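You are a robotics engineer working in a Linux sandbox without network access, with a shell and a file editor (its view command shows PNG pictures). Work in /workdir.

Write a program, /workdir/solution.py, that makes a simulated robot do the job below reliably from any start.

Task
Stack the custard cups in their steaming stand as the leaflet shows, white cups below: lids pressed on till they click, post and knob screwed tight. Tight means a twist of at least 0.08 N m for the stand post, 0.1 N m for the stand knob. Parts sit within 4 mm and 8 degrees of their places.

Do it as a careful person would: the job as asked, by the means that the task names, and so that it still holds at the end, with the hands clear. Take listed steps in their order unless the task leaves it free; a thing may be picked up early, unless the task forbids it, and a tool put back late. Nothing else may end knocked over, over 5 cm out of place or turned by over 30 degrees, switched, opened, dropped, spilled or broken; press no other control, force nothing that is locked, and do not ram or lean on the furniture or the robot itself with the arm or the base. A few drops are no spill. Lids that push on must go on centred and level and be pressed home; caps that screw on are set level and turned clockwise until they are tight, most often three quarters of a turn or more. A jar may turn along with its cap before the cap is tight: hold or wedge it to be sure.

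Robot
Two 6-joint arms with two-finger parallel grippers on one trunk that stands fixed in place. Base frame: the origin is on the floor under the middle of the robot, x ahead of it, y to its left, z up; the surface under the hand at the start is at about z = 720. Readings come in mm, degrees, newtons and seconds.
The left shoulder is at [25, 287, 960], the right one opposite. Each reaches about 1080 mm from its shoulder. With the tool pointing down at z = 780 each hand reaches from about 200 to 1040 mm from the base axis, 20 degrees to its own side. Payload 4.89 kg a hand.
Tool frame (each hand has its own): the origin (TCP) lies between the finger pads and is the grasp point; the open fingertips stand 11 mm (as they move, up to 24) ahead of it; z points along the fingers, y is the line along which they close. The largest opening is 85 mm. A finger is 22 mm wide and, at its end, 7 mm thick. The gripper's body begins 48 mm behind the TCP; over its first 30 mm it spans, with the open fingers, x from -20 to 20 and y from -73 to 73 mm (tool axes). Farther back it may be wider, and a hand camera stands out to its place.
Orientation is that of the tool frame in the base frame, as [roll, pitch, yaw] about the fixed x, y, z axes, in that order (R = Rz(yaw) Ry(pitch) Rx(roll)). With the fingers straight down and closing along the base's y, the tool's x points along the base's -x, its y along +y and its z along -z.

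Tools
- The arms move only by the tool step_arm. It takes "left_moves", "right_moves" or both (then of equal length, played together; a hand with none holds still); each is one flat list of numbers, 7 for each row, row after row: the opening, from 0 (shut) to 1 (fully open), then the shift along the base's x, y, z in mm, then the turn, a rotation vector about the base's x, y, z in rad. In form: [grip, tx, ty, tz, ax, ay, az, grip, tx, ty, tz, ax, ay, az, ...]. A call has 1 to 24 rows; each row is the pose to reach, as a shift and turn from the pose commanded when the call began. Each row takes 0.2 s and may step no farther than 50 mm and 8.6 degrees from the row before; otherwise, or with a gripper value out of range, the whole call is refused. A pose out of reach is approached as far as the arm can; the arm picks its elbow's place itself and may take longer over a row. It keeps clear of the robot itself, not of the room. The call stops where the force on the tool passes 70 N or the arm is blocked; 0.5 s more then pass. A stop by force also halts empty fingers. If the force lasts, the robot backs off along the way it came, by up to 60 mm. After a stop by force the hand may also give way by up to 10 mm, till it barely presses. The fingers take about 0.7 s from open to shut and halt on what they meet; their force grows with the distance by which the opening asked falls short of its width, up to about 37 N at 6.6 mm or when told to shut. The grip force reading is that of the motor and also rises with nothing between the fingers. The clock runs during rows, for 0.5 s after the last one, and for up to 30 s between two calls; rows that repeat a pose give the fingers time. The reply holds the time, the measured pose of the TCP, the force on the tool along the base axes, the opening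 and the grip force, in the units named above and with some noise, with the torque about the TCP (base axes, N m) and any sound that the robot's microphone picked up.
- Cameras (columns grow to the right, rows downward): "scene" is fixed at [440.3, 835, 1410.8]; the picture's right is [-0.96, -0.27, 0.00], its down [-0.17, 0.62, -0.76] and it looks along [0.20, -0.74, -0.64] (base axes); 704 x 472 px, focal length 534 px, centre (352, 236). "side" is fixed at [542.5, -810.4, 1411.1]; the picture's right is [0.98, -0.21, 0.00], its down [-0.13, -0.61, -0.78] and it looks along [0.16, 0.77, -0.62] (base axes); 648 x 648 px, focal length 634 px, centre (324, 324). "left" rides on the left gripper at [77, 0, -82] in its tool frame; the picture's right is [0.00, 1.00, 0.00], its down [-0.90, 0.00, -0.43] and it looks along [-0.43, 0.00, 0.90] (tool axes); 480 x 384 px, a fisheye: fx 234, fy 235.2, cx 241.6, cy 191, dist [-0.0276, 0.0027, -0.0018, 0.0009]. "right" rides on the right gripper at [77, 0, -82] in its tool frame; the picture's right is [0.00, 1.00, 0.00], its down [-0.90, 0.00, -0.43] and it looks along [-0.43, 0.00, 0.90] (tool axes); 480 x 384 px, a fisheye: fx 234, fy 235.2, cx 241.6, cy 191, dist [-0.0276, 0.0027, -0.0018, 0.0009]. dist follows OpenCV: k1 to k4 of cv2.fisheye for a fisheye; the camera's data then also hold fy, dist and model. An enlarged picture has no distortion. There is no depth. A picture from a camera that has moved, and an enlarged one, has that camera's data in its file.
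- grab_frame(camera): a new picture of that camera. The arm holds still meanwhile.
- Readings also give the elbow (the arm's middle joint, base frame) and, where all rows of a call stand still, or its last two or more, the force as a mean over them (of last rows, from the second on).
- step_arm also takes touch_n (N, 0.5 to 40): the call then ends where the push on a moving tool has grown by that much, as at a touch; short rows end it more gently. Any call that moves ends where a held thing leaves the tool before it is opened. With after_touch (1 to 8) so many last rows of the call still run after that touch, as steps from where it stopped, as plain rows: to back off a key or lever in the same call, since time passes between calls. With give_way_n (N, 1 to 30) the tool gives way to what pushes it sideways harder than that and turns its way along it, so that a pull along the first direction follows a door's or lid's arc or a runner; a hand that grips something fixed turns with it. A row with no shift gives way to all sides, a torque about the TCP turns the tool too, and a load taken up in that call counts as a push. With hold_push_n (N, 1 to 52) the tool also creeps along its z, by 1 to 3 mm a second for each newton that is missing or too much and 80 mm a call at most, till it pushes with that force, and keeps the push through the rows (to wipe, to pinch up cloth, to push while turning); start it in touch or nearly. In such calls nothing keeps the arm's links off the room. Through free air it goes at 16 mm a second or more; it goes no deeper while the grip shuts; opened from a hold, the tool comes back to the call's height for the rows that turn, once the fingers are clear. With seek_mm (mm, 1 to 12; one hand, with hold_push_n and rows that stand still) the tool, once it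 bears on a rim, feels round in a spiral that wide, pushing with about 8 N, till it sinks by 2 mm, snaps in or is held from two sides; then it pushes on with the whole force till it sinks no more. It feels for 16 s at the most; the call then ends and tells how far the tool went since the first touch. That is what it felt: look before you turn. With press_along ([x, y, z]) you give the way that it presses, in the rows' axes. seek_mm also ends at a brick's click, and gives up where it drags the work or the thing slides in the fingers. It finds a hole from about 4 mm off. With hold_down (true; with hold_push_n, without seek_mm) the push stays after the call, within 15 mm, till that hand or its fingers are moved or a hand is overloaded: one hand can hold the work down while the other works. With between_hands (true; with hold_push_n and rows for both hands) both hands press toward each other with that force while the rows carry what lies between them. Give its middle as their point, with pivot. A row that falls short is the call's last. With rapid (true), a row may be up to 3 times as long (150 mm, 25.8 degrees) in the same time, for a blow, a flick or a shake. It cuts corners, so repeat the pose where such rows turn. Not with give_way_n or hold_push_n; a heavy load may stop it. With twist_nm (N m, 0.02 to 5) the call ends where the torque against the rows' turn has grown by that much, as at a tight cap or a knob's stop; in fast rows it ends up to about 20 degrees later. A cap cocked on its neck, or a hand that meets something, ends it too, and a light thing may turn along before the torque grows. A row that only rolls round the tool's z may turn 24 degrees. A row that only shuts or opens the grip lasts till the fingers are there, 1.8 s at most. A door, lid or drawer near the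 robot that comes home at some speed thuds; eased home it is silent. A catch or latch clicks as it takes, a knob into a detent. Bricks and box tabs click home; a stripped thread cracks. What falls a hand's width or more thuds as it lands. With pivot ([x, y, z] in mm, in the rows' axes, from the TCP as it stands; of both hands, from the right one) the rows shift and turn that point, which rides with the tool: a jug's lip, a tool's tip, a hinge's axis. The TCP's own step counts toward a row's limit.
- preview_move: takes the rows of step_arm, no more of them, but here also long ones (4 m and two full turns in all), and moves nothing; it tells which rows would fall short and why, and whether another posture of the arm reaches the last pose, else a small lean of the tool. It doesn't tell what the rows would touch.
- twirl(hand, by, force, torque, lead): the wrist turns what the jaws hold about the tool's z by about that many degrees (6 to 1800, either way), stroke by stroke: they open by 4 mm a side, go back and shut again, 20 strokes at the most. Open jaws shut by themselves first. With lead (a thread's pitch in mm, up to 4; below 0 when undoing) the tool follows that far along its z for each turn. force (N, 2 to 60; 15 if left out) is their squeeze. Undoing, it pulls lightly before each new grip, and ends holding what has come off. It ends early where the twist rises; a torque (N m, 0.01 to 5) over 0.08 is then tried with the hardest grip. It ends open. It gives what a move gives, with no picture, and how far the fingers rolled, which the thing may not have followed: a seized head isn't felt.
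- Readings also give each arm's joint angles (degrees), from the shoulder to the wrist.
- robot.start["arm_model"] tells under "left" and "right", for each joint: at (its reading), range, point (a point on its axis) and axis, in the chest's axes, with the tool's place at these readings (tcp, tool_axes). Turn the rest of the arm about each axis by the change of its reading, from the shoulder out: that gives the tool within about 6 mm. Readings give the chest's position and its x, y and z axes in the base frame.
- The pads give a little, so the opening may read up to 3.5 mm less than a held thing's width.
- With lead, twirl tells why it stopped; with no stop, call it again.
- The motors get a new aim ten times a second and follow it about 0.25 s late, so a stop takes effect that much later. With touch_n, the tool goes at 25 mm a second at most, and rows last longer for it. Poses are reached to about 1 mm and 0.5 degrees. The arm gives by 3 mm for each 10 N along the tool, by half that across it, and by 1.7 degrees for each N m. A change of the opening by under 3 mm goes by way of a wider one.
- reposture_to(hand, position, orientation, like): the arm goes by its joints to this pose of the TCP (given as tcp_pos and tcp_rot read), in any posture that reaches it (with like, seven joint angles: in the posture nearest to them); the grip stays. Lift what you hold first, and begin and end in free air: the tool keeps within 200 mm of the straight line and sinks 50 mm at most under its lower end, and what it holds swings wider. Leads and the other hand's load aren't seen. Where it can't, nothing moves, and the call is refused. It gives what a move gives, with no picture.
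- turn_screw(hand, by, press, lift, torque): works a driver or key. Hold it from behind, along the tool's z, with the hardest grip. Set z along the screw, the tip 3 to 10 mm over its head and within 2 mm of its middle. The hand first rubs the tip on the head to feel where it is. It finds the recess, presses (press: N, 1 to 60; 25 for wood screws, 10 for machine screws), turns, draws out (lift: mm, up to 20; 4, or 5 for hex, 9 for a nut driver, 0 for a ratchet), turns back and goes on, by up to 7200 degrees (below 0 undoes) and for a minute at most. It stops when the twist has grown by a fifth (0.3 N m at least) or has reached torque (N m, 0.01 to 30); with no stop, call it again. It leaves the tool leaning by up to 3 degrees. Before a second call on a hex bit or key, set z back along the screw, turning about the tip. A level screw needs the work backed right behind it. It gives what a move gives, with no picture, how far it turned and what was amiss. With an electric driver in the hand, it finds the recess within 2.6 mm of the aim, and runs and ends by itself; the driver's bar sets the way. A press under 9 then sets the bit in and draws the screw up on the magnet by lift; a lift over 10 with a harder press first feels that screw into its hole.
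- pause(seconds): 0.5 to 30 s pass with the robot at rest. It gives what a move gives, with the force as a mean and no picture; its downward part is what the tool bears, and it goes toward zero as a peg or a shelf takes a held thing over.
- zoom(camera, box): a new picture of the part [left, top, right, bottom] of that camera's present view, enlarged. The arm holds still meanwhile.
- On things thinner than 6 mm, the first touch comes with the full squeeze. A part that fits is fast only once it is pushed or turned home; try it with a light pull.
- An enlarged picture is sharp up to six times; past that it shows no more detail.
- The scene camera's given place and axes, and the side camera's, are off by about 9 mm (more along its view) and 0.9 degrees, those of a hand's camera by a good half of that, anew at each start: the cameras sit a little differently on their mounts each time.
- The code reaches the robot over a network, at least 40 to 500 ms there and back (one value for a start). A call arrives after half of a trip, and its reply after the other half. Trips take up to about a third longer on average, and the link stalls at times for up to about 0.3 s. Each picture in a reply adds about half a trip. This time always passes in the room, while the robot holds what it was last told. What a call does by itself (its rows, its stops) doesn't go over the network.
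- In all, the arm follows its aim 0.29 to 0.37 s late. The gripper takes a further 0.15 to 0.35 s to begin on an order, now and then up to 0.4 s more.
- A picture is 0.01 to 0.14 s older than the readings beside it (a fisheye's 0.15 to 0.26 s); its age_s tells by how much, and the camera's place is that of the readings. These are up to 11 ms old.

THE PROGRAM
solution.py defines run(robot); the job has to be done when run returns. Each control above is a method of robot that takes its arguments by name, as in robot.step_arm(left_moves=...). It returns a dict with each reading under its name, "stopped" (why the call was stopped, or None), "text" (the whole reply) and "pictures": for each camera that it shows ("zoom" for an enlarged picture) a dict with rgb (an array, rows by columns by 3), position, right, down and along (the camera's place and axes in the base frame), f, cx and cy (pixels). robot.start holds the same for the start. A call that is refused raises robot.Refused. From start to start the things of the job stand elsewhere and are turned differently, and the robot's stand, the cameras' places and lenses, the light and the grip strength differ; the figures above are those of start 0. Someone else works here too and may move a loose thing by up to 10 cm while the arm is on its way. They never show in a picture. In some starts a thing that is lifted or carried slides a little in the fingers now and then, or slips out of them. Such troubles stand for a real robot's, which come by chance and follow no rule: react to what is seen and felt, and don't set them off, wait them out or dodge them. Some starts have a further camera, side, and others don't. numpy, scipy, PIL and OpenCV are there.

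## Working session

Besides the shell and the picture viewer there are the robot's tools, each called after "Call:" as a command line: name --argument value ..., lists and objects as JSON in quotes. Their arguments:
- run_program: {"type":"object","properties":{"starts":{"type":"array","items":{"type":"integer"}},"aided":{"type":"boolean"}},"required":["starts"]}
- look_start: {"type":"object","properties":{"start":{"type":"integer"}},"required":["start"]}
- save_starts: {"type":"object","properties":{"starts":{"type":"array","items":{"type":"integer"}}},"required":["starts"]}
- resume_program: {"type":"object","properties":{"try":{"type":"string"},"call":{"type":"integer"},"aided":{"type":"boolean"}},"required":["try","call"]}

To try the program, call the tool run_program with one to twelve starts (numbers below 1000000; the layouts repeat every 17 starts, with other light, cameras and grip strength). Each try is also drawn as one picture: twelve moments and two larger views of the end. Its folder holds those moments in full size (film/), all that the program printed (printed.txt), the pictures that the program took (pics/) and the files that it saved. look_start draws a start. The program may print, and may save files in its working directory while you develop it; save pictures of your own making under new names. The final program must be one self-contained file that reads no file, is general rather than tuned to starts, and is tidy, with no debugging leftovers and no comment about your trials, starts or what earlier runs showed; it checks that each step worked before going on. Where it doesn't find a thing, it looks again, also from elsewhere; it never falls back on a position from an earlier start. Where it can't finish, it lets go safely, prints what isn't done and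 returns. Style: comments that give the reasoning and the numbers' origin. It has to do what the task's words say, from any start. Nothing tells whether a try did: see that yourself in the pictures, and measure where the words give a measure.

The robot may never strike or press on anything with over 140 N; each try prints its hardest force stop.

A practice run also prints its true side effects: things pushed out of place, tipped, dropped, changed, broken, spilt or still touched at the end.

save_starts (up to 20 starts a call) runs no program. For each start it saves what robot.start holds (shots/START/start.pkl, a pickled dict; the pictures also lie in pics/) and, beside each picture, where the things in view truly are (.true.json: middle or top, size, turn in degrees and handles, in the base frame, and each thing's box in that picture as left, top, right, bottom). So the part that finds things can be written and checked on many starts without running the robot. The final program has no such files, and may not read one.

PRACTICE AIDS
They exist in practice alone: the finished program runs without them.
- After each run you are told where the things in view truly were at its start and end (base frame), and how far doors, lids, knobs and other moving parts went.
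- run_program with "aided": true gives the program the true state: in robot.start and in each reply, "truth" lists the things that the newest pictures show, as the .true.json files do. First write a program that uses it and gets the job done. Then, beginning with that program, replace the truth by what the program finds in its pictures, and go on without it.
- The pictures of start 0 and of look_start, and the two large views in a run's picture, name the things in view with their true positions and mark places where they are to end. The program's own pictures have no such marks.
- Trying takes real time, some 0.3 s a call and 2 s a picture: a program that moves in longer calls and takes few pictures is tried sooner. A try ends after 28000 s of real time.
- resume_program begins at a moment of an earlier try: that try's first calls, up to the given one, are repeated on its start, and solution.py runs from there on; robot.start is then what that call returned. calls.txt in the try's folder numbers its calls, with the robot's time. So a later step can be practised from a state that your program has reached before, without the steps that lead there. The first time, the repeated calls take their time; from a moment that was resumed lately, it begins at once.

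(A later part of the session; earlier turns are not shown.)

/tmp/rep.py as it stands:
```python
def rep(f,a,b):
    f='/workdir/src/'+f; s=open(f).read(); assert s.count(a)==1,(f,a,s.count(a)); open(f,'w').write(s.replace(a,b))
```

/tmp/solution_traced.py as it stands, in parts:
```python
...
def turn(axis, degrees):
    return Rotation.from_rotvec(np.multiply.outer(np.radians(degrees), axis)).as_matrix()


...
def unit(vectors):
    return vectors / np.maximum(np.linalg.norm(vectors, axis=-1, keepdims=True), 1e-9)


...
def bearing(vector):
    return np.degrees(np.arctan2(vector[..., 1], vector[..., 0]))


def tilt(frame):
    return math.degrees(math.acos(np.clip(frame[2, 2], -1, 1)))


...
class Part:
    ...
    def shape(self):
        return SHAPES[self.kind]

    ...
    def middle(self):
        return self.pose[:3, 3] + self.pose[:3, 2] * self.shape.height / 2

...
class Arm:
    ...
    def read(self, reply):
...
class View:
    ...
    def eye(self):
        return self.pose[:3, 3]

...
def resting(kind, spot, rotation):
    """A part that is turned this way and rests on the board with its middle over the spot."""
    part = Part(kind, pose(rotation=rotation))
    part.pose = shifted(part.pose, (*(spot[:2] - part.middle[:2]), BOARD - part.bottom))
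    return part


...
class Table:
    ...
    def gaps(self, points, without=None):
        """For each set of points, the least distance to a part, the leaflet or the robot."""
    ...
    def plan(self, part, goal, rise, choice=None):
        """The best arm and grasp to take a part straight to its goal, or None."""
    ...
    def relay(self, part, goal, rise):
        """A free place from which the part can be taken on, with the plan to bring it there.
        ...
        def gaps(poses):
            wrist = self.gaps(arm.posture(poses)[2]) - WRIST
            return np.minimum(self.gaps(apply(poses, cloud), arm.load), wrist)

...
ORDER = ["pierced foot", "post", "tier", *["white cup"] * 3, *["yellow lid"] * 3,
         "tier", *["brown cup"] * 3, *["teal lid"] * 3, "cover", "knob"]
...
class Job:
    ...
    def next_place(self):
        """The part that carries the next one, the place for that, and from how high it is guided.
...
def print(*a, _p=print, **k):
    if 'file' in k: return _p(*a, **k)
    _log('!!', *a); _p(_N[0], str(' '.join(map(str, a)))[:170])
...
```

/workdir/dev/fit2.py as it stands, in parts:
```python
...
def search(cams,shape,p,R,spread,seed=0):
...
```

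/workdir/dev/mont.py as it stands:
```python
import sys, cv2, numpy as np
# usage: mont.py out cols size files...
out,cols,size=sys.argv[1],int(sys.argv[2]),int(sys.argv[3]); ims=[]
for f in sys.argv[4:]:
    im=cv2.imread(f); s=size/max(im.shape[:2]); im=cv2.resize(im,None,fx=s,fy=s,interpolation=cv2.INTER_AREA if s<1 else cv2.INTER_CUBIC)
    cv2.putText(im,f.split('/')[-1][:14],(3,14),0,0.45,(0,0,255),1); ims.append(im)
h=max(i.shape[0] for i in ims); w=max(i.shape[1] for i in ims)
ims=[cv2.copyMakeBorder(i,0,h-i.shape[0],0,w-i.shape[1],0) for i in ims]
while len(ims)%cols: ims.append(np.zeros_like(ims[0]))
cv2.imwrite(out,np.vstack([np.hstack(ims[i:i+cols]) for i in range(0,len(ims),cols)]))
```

```bash
cd /workdir; awk '$1>=255 && $1<=770' runs/025_start145/trace.txt | grep -v "      fit\|step_arm\|q0\.0\|q0\.1\|> lower\|< lower\|recover\|free_hand" | cut -c1-190 | head -110
```

```text
 255  746.4 > sight_load left
 256  746.4 > seat left [902.  215.6 800.1] 87.00
 258  753.5 > sight_load left
 259  753.5 < seat True
 261  758.3 > check left tier@[903.4 215.1 799.6]t0.2y-59.9q0.30 [902.  215.6 800.1] 0
 262  758.3 > stack_next
 262  758.3 > take [brown cup@[ 863.2 -309.3  723.1]t1.0y-0.0q0.41,brown cup@[767.3  82.6 728. ]t0.0y-0.2q0.34,brown cup@[ 715.1 -210.7  728. ]t0.0y-0.0q0.33] [928.8 261.3 804.1] 34
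 262  758.3 > close_in plan(left,brown cup@[767.3  82.6 728. ]t0.0y-0.2q0.34,0,340,1.1)
 264  764.5       seek 1 20 cup@[767.5  83.1 726.4]t0.6y-0.0q0.38 d [ 0.4  0.6 -1.6]
 266  767.7       seek 2 4 cup@[767.6  83.1 726.6]t0.2y0.3q0.38 d [ 0.5 -0.3 -1.4]
 267  771.8 < close_in True
 267  771.8 > grip plan(left,brown cup@[767.1  83.3 728. ]t0.0y0.3q0.29,0,-20,1.1)
 269  776.1 < take left
 270  779.5 !! Setback with 10 parts stacked: the brown cup slipped out of the fingers
 272  783.3 > hunt brown cup@[849.3 175.1 893.3]t0.5y20.4q0.29
 274  785.8       seek 1 60 cup@[849.1 209.2 807.6]t15.5y0.9q0.25 d [ -4.7  37.  -86.5]
 276  791.5       seek 1 60 cup@[926.5 256.4 806.4]t13.4y0.1q0.20 d [-5.5 -1.4  1.8]
 291  833.1       seek 1 60 cup@[754.5  18.6 768.7]t176.8y0.1q0.30 d [33.6 18.2 -0.3]
 295  844.5       seek 1 60 cup@[757.7  18.3 763.7]t177.9y-0.1q0.30 d [ 1.  -0.1 -5.3]
 300  861.0       seek 1 60 cup@[753.3  21.  723.5]t7.0y-0.5q0.24 d [51.8 38.8 -4.7]
 315  896.6       seek 1 60 cup@[754.6  18.6 768.3]t176.4y0.1q0.29 d [33.8 18.1 -0.6]
 319  908.9       seek 1 60 cup@[767.3  12.1 707.3]t8.2y0.3q0.30 d [  8.8  -4.4 -20.9]
 324  926.5       seek 1 60 cup@[ 899.8 -622.2  745.9]t90.0y60.4q0.21 d [ 21.6 -26.4  -2.7]
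 332  950.0       seek 1 60 cup@[845.4 212.1 796.2]t1.8y0.0q0.23 d [-31.9  40.4  -3.9]
 332  950.0 > stack_next
 332  950.0 > take [brown cup@[ 863.2 -309.3  723.1]t1.0y-0.0q0.41,brown cup@[ 715.1 -210.7  728. ]t0.0y-0.0q0.33,brown cup@[767.3  12.1 707.3]t8.2y0.3q0.30] [928.8 261.3 804.1] 34
 332  950.0 > close_in plan(left,brown cup@[ 715.1 -210.7  728. ]t0.0y-0.0q0.33,5,320,1.4)
 334  958.5       seek 1 20 cup@[ 714.9 -210.2  726.3]t0.1y0.0q0.37 d [-0.2  0.5 -1.7]
 336  961.8       seek 2 4 cup@[ 714.8 -210.9  726.1]t0.7y0.3q0.38 d [ 0.6 -0.9 -1.9]
 337  965.8 < close_in True
 337  965.8 > grip plan(left,brown cup@[ 714.2 -209.7  728. ]t0.0y0.3q0.26,5,-40,1.4)
 339  970.8 < take left
 341  978.3 > sight_stand left tier@[902.  215.6 800.1]t0.0y179.6q0.30
 342  978.3 > sight_load left
 343  978.3 > seat left [930.4 260.4 804.1] 9
 345  982.4 < seat True
 347  986.1 > check left brown cup@[930.7 260.6 802.2]t0.3y58.6q0.35 [930.4 260.4 804.1] 0
 348  986.1 > stack_next
 348  986.1 > take [brown cup@[ 863.2 -309.3  723.1]t1.0y-0.0q0.41,brown cup@[767.3  12.1 707.3]t8.2y0.3q0.30] [928.1 168.7 804.1] 34
 348  986.1 > close_in plan(left,brown cup@[767.3  12.1 707.3]t8.2y0.3q0.30,5,340,2.2)
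 350  991.3       seek 1 20 cup@[753.7  19.2 770.9]t178.8y0.0q0.29 d [-11.5   5.8  22.9]
 350  991.3 < close_in False
 350  991.3 > close_in plan(right,brown cup@[ 863.2 -309.3  723.1]t1.0y-0.0q0.41,0,0,0.1)
 355 1009.0       seek 1 20 cup@[ 863.9 -310.6  719.5]t0.1y-0.5q0.39 d [ 1.  -1.  -3.6]
 357 1013.2       seek 2 4 cup@[ 863.8 -310.4  719.7]t0.1y-0.1q0.39 d [ 0.1  0.2 -0.3]
 358 1017.3 < close_in True
 358 1017.3 > grip plan(right,brown cup@[ 863.7 -310.3  720. ]t0.0y-0.1q0.38,0,0,0.1)
 361 1026.5 > set_down right
 364 1033.0 > close_in plan(left,brown cup@[709.4 -39.  728.1]t0.1y20.1q0.38,5,310,1.5)
 369 1048.1       seek 1 20 cup@[709.9 -39.1 726.4]t0.1y20.1q0.37 d [ 0.6 -0.1 -1.7]
 371 1051.4       seek 2 4 cup@[710.  -39.  726.5]t0.0y-0.3q0.39 d [ 0.6 -0.3 -1.5]
 372 1055.3 < close_in True
 372 1055.3 > grip plan(left,brown cup@[709.3 -38.7 728. ]t0.0y-0.3q0.27,5,-30,1.5)
 374 1059.8 < take left
 375 1063.3 !! Setback with 11 parts stacked: the brown cup slipped out of the fingers
 377 1066.7 > hunt brown cup@[810.4  56.2 797.7]t0.3y3.6q0.27
 392 1105.0       seek 1 60 cup@[846.5 124.6 749.6]t163.2y0.9q0.27 d [ 30.    6.4 -18.5]
 404 1143.6       seek 1 60 cup@[845.8 141.1 723.7]t30.1y0.7q0.20 d [ 6.1  1.5 -7. ]
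 422 1189.9       seek 1 60 cup@[847.2 125.1 750.8]t166.1y0.6q0.27 d [ 27.6   7.  -17.6]
 424 1194.4       seek 1 60 cup@[845.2 142.4 733.6]t27.8y-4.5q0.21 d [67.1 -4.2  3.3]
 434 1227.8       seek 1 60 cup@[843.6 122.4 749.5]t165.3y0.5q0.24 d [ 10.1 -10.2 -18.9]
 439 1243.1       seek 1 60 cup@[ 938.5 -625.7  739.2]t86.6y-32.8q0.24 d [ 32.8 -38.5  -8.1]
 443 1257.1       seek 1 60 cup@[919.9 177.5 843.3]t166.6y0.9q0.20 d [-29.5 -41.1   2.7]
 445 1261.7       seek 1 60 cup@[844.2 216.8 813.1]t13.0y0.6q0.21 d [-33.2 -37.2  12.5]
 447 1266.6       seek 1 60 cup@[842.2 212.4 846.3]t172.4y-0.1q0.22 d [-33.1  41.6   5.4]
 447 1266.6 > stack_next
 447 1266.6 > take [brown cup@[753.7  19.2 770.9]t178.8y0.0q0.30,brown cup@[846.5 124.6 749.6]t163.2y0.9q0.27] [928.1 168.7 804.1] 34
 447 1266.6 > close_in plan(right,brown cup@[753.7  19.2 770.9]t178.8y0.0q0.30,-135,160,9.3)
 452 1285.0       seek 1 20 cup@[756.5  18.5 768.8]t178.4y-0.0q0.26 d [ 2.8 -1.3 -2.1]
 454 1288.1       seek 2 4 cup@[755.9  18.5 769.5]t178.8y-0.0q0.24 d [-0.7  0.5  0.7]
 455 1292.8 < close_in True
 455 1292.8 > grip plan(right,brown cup@[754.   18.2 769.3]t178.2y0.0q0.30,-135,160,9.3)
 456 1294.8 !! Setback with 11 parts stacked: the fingers did not close on the brown cup
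 458 1298.6 > hunt brown cup@[754.   18.2 769.3]t178.2y0.0q0.30
 463 1313.4       seek 1 60 cup@[754.5  18.2 767.9]t177.1y0.0q0.31 d [ 0.6 -0.9 -1.3]
 474 1343.0       seek 1 60 cup@[754.6  17.5 768.5]t176.4y0.1q0.29 d [33.4 20.5 -0.5]
 483 1371.7       seek 1 60 cup@[754.5  18.2 768. ]t177.4y0.0q0.32 d [-0.9 -0.5 -1. ]
 488 1388.5       seek 1 60 cup@[746.8  12.4 732.6]t9.3y-0.2q0.21 d [45.5 34.3  4.4]
 501 1418.7       seek 1 60 cup@[754.4  18.  768.4]t176.5y0.1q0.29 d [31.6 17.5 -0.6]
 507 1434.7       seek 1 60 cup@[754.8  17.9 767.7]t177.3y0.0q0.32 d [-0.6 -0.9 -1.3]
 512 1450.4       seek 1 60 cup@[ 928.6 -619.5  742. ]t85.8y-30.7q0.21 d [ 37.4 -42.7  -5. ]
 516 1464.9       seek 1 60 cup@[921.4 174.1 796.8]t2.5y-0.0q0.20 d [-31.7 -40.2  -3.3]
 518 1470.2       seek 1 60 cup@[841.7 224.3 844. ]t161.3y1.1q0.20 d [-32.7 -39.8   4. ]
 520 1476.0       seek 1 60 cup@[835.  217.3 803.9]t14.0y1.0q0.20 d [-38.   43.9   3.2]
 520 1476.0 > stack_next
 520 1476.0 > take [brown cup@[846.5 124.6 749.6]t163.2y0.9q0.27,brown cup@[754.8  17.9 767.7]t177.3y0.0q0.32] [928.1 168.7 804.1] 34
 520 1476.0 !! Setback with 11 parts stacked: no arm can bring the brown cup to its place
 522 1498.2 > hunt brown cup@[846.5 124.6 749.6]t163.2y0.9q0.27
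 524 1501.7       seek 1 60 cup@[842.2 123.6 751.9]t168.6y0.7q0.25 d [-6.6 -1.3  1.8]
 537 1540.1       seek 1 60 cup@[847.6 125.  749.8]t163.2y0.5q0.26 d [ 31.    6.5 -18.4]
 549 1579.8       seek 1 60 cup@[845.8 121.6 746.5]t165.1y0.4q0.24 d [ 13.9 -11.7 -21.8]
 554 1598.3       seek 1 60 cup@[ 747.5 -154.6  738.4]t14.5y0.3q0.20 d [-56.9  34.9   9.7]
 567 1630.6       seek 1 60 cup@[845.2 125.1 751.5]t164.1y0.8q0.25 d [ 24.2   6.7 -16.7]
 569 1635.7       seek 1 60 cup@[845.4 142.3 733. ]t28.0y-2.4q0.21 d [67.4 -4.5  2.6]
 573 1647.7       seek 1 60 cup@[843.  123.  751.5]t164.3y0.2q0.22 d [ 11.9  -9.5 -16.7]
 578 1664.1       seek 1 60 cup@[ 927.2 -618.6  741.9]t86.4y-30.1q0.22 d [ 22.3 -31.9  -5.4]
 582 1679.8       seek 1 60 cup@[920.4 175.2 838.2]t166.4y0.9q0.20 d [-28.7 -43.2  -2.3]
 584 1685.4       seek 1 60 cup@[842.  224.  844.1]t166.8y0.4q0.21 d [-33.6 -38.7   3.5]
 586 1691.0 > stack_next
 586 1691.0 > take [brown cup@[754.8  17.9 767.7]t177.3y0.0q0.32,brown cup@[847.6 125.  749.8]t163.2y0.5q0.26] [928.1 168.7 804.1] 34
 586 1691.0 > close_in plan(right,brown cup@[754.8  17.9 767.7]t177.3y0.0q0.32,-135,70,11.3)
 591 1711.9       seek 1 20 cup@[755.7  16.8 769.2]t178.3y0.0q0.29 d [0.  0.2 1.5]
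 593 1715.0       seek 2 4 cup@[755.7  17.1 769. ]t178.0y0.0q0.25 d [-0.1  0.4 -0.2]
 594 1719.6 < close_in True
 594 1719.6 > grip plan(right,brown cup@[755.7  17.1 769. ]t178.0y0.0q0.32,-135,70,11.3)
 595 1721.8 !! Setback with 11 parts stacked: the fingers did not close on the brown cup
 597 1725.6 > hunt brown cup@[755.7  17.1 769. ]t178.0y0.0q0.32
 602 1740.4       seek 1 60 cup@[753.5  17.8 767.5]t177.2y0.0q0.32 d [-1.1 -0.6 -1.5]
 613 1769.4       seek 1 60 cup@[754.1  17.8 766.8]t176.5y-0.0q0.29 d [32.8 20.8 -2.2]
 622 1796.0       seek 1 60 cup@[753.4  17.8 768.3]t177.4y0.0q0.31 d [ 0.  -0.8 -0.7]
```

View /workdir/runs/025_start145/film.png

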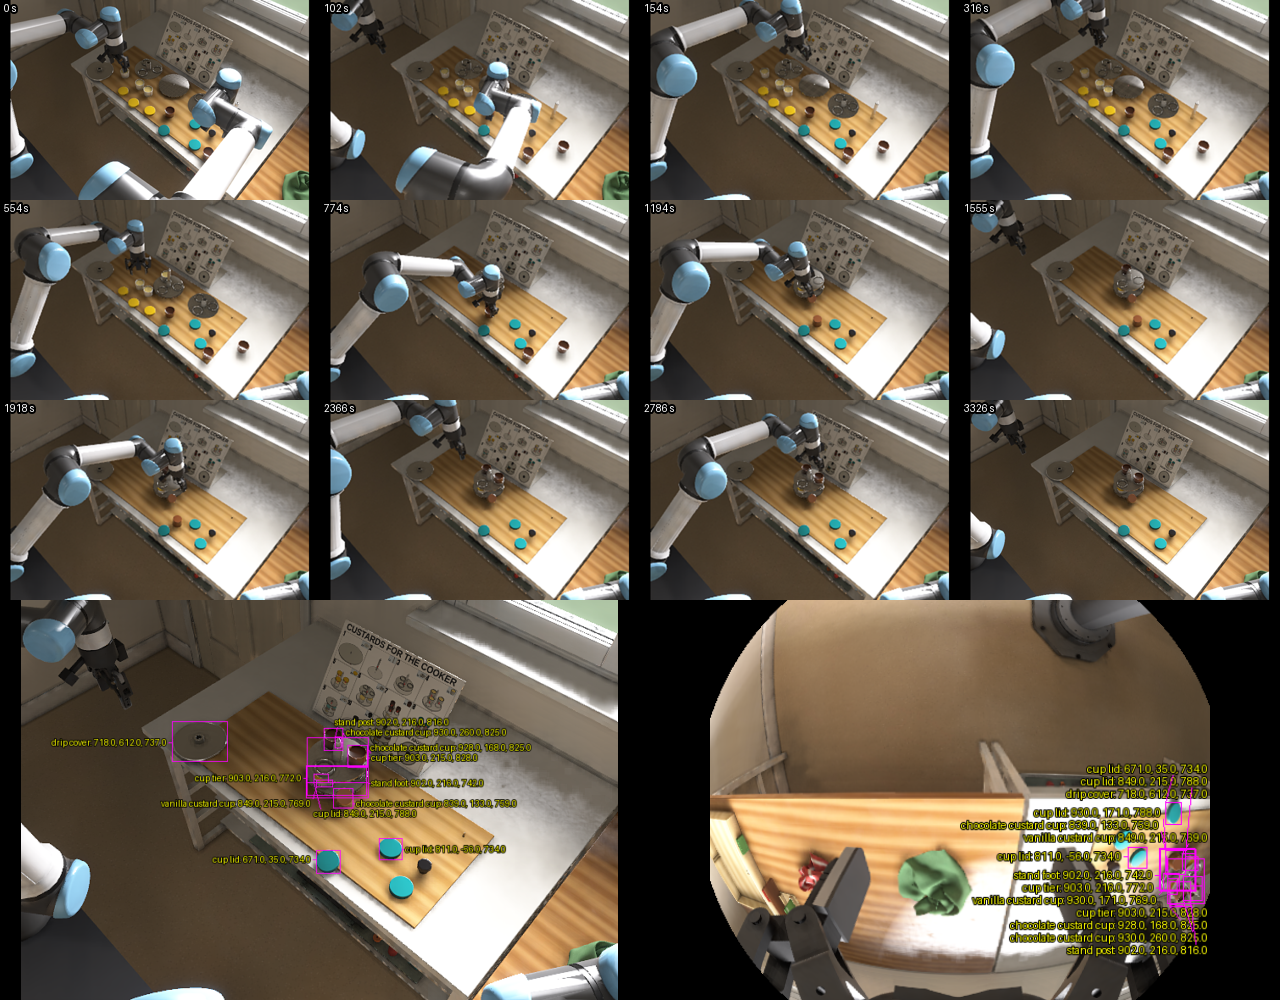

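```bash
cd /workdir && awk '($1>=268 && $1<=270) || ($1>=372 && $1<=375) || ($1>=454 && $1<=457) || ($1>=594 && $1<=595)' runs/025_start145/trace.txt | grep step_arm | cut -c1-230; awk '$1>=655 && $1<=770' runs/025_start145/trace.txt | grep "> take\|close_in\|grip\|!!\|set_down\|> seat" | cut -c1-190; ls runs/025_start145/state_* | tail -3; python dev/mont.py /tmp/m.png 3 420 runs/025_start145/v0392.jpg runs/025_start145/v0404.jpg runs/025_start145/v0524.jpg runs/025_start145/v0452.jpg runs/025_start145/v0454.jpg runs/025_start145/v0569.jpg
```

```text
 268  773.9     step_arm l 4r g44  [767.1  83.5 773.9] F [-0.  -0.2  0.2] T [0.01, -0.04, -0.01] o 52.3 22.9  
 269  776.1     step_arm l 2r g44 {'touch_n': 8} [768.4  83.6 802.7] F [ 0.3  0.8 -0.1] T [-0.03, 0.01, 0.0] o 52.3 22.6  
 270  779.5     step_arm l 17r g44  [848.8 175.  939.2] F [-0.9 -0.9  1.4] T [0.07, -0.03, -0.04] o 44.4 0.0 stopped in row 12 (left hand): the held thing left the tool 
 372 1055.3     step_arm l 3r g68 {'touch_n': 4} [708.6 -37.7 772.6] F [-0.8 -0.2 -0.2] T [-0.02, 0.0, 0.03] o 67.7 0.0  
 373 1057.5     step_arm l 4r g44  [708.6 -37.9 772.8] F [ 0.  -0.2  0.2] T [-0.01, -0.04, 0.02] o 51.6 17.7  
 374 1059.8     step_arm l 2r g44 {'touch_n': 8} [708.8 -37.6 801.6] F [-0.7 -0.5 -1.4] T [-0.01, 0.01, 0.01] o 51.2 18.3  
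 375 1063.3     step_arm l 19r g44  [809.6  56.8 842.5] F [ 0.4  0.4 -0.1] T [-0.04, 0.05, 0.01] o 42.7 0.1 stopped in row 12 (left hand): the held thing left the tool 
 455 1292.8     step_arm r 3r g66 {'touch_n': 4} [745.6  14.7 756.8] F [-0.3  0.9  0.8] T [-0.01, -0.03, 0.01] o 65.8 0.0  
 456 1294.8     step_arm r 4r g42  [745.5  14.8 756.9] F [ 0.1 -0.1  0.3] T [0.0, -0.03, 0.01] o 52.3 21.0  
 457 1296.7     step_arm r 3r g62  [745.5  14.8 756.9] F [0.  0.  0.1] T [0.0, -0.01, 0.01] o 62.4 0.0  
 594 1719.6     step_arm r 3r g66 {'touch_n': 4} [757.2   9.2 756.3] F [-0.3  0.4  0.4] T [-0.04, 0.05, 0.02] o 65.7 0.0  
 595 1721.8     step_arm r 4r g42  [757.5   9.2 756.6] F [0.6 0.3 0.9] T [0.02, -0.03, -0.02] o 52.0 20.9  
 659 1898.6 > take [brown cup@[847.6 125.  749.8]t163.2y0.5q0.26,brown cup@[753.5  17.8 767.5]t177.2y0.0q0.22] [928.1 168.7 804.1] 34
 659 1898.6 !! Setback with 11 parts stacked: no arm can bring the brown cup to its place
 731 2120.5 > take [brown cup@[753.5  17.8 767.5]t177.2y0.0q0.22,brown cup@[846.5 124.4 749. ]t164.3y1.1q0.27] [928.1 168.7 804.1] 34
 731 2120.5 > close_in plan(right,brown cup@[753.5  17.8 767.5]t177.2y0.0q0.22,135,220,12.7)
 739 2148.7 < close_in True
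 739 2148.7 > grip plan(right,brown cup@[754.1  17.9 772.2]t178.6y0.0q0.22,135,220,12.7)
 742 2158.3 > set_down right
 745 2164.8 > close_in plan(left,brown cup@[709.5 -18.  754.9]t90.2y-0.1q0.22,45,240,16.9)
 750 2179.9 < close_in False
 750 2179.9 > close_in plan(left,brown cup@[711.7 -17.1 747.8]t84.6y7.6q0.22,45,230,17.3)
 755 2193.1 < close_in True
 755 2193.1 > grip plan(left,brown cup@[710.9 -17.5 747.9]t84.5y1.1q0.22,45,-80,17.3)
 761 2206.1 > seat left [928.9 169.9 804.1] 9
 766 2214.0 > take [brown cup@[846.5 124.4 749. ]t164.3y1.1q0.27] [850.3 217.3 804.1] 34
 766 2214.0 !! Setback with 12 parts stacked: no arm can bring the brown cup to its place
runs/025_start145/state_0262.pkl
runs/025_start145/state_0348.pkl
runs/025_start145/state_0766.pkl
```

View /tmp/m.png

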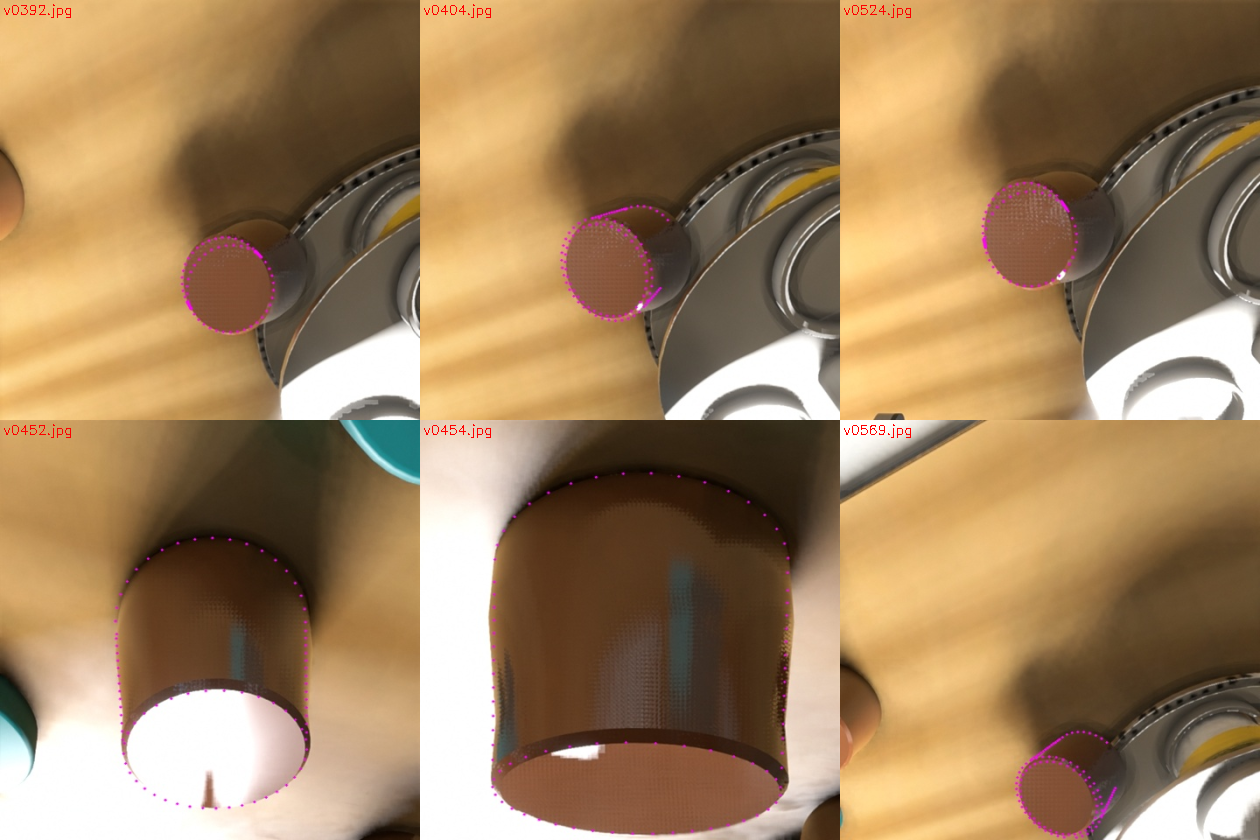

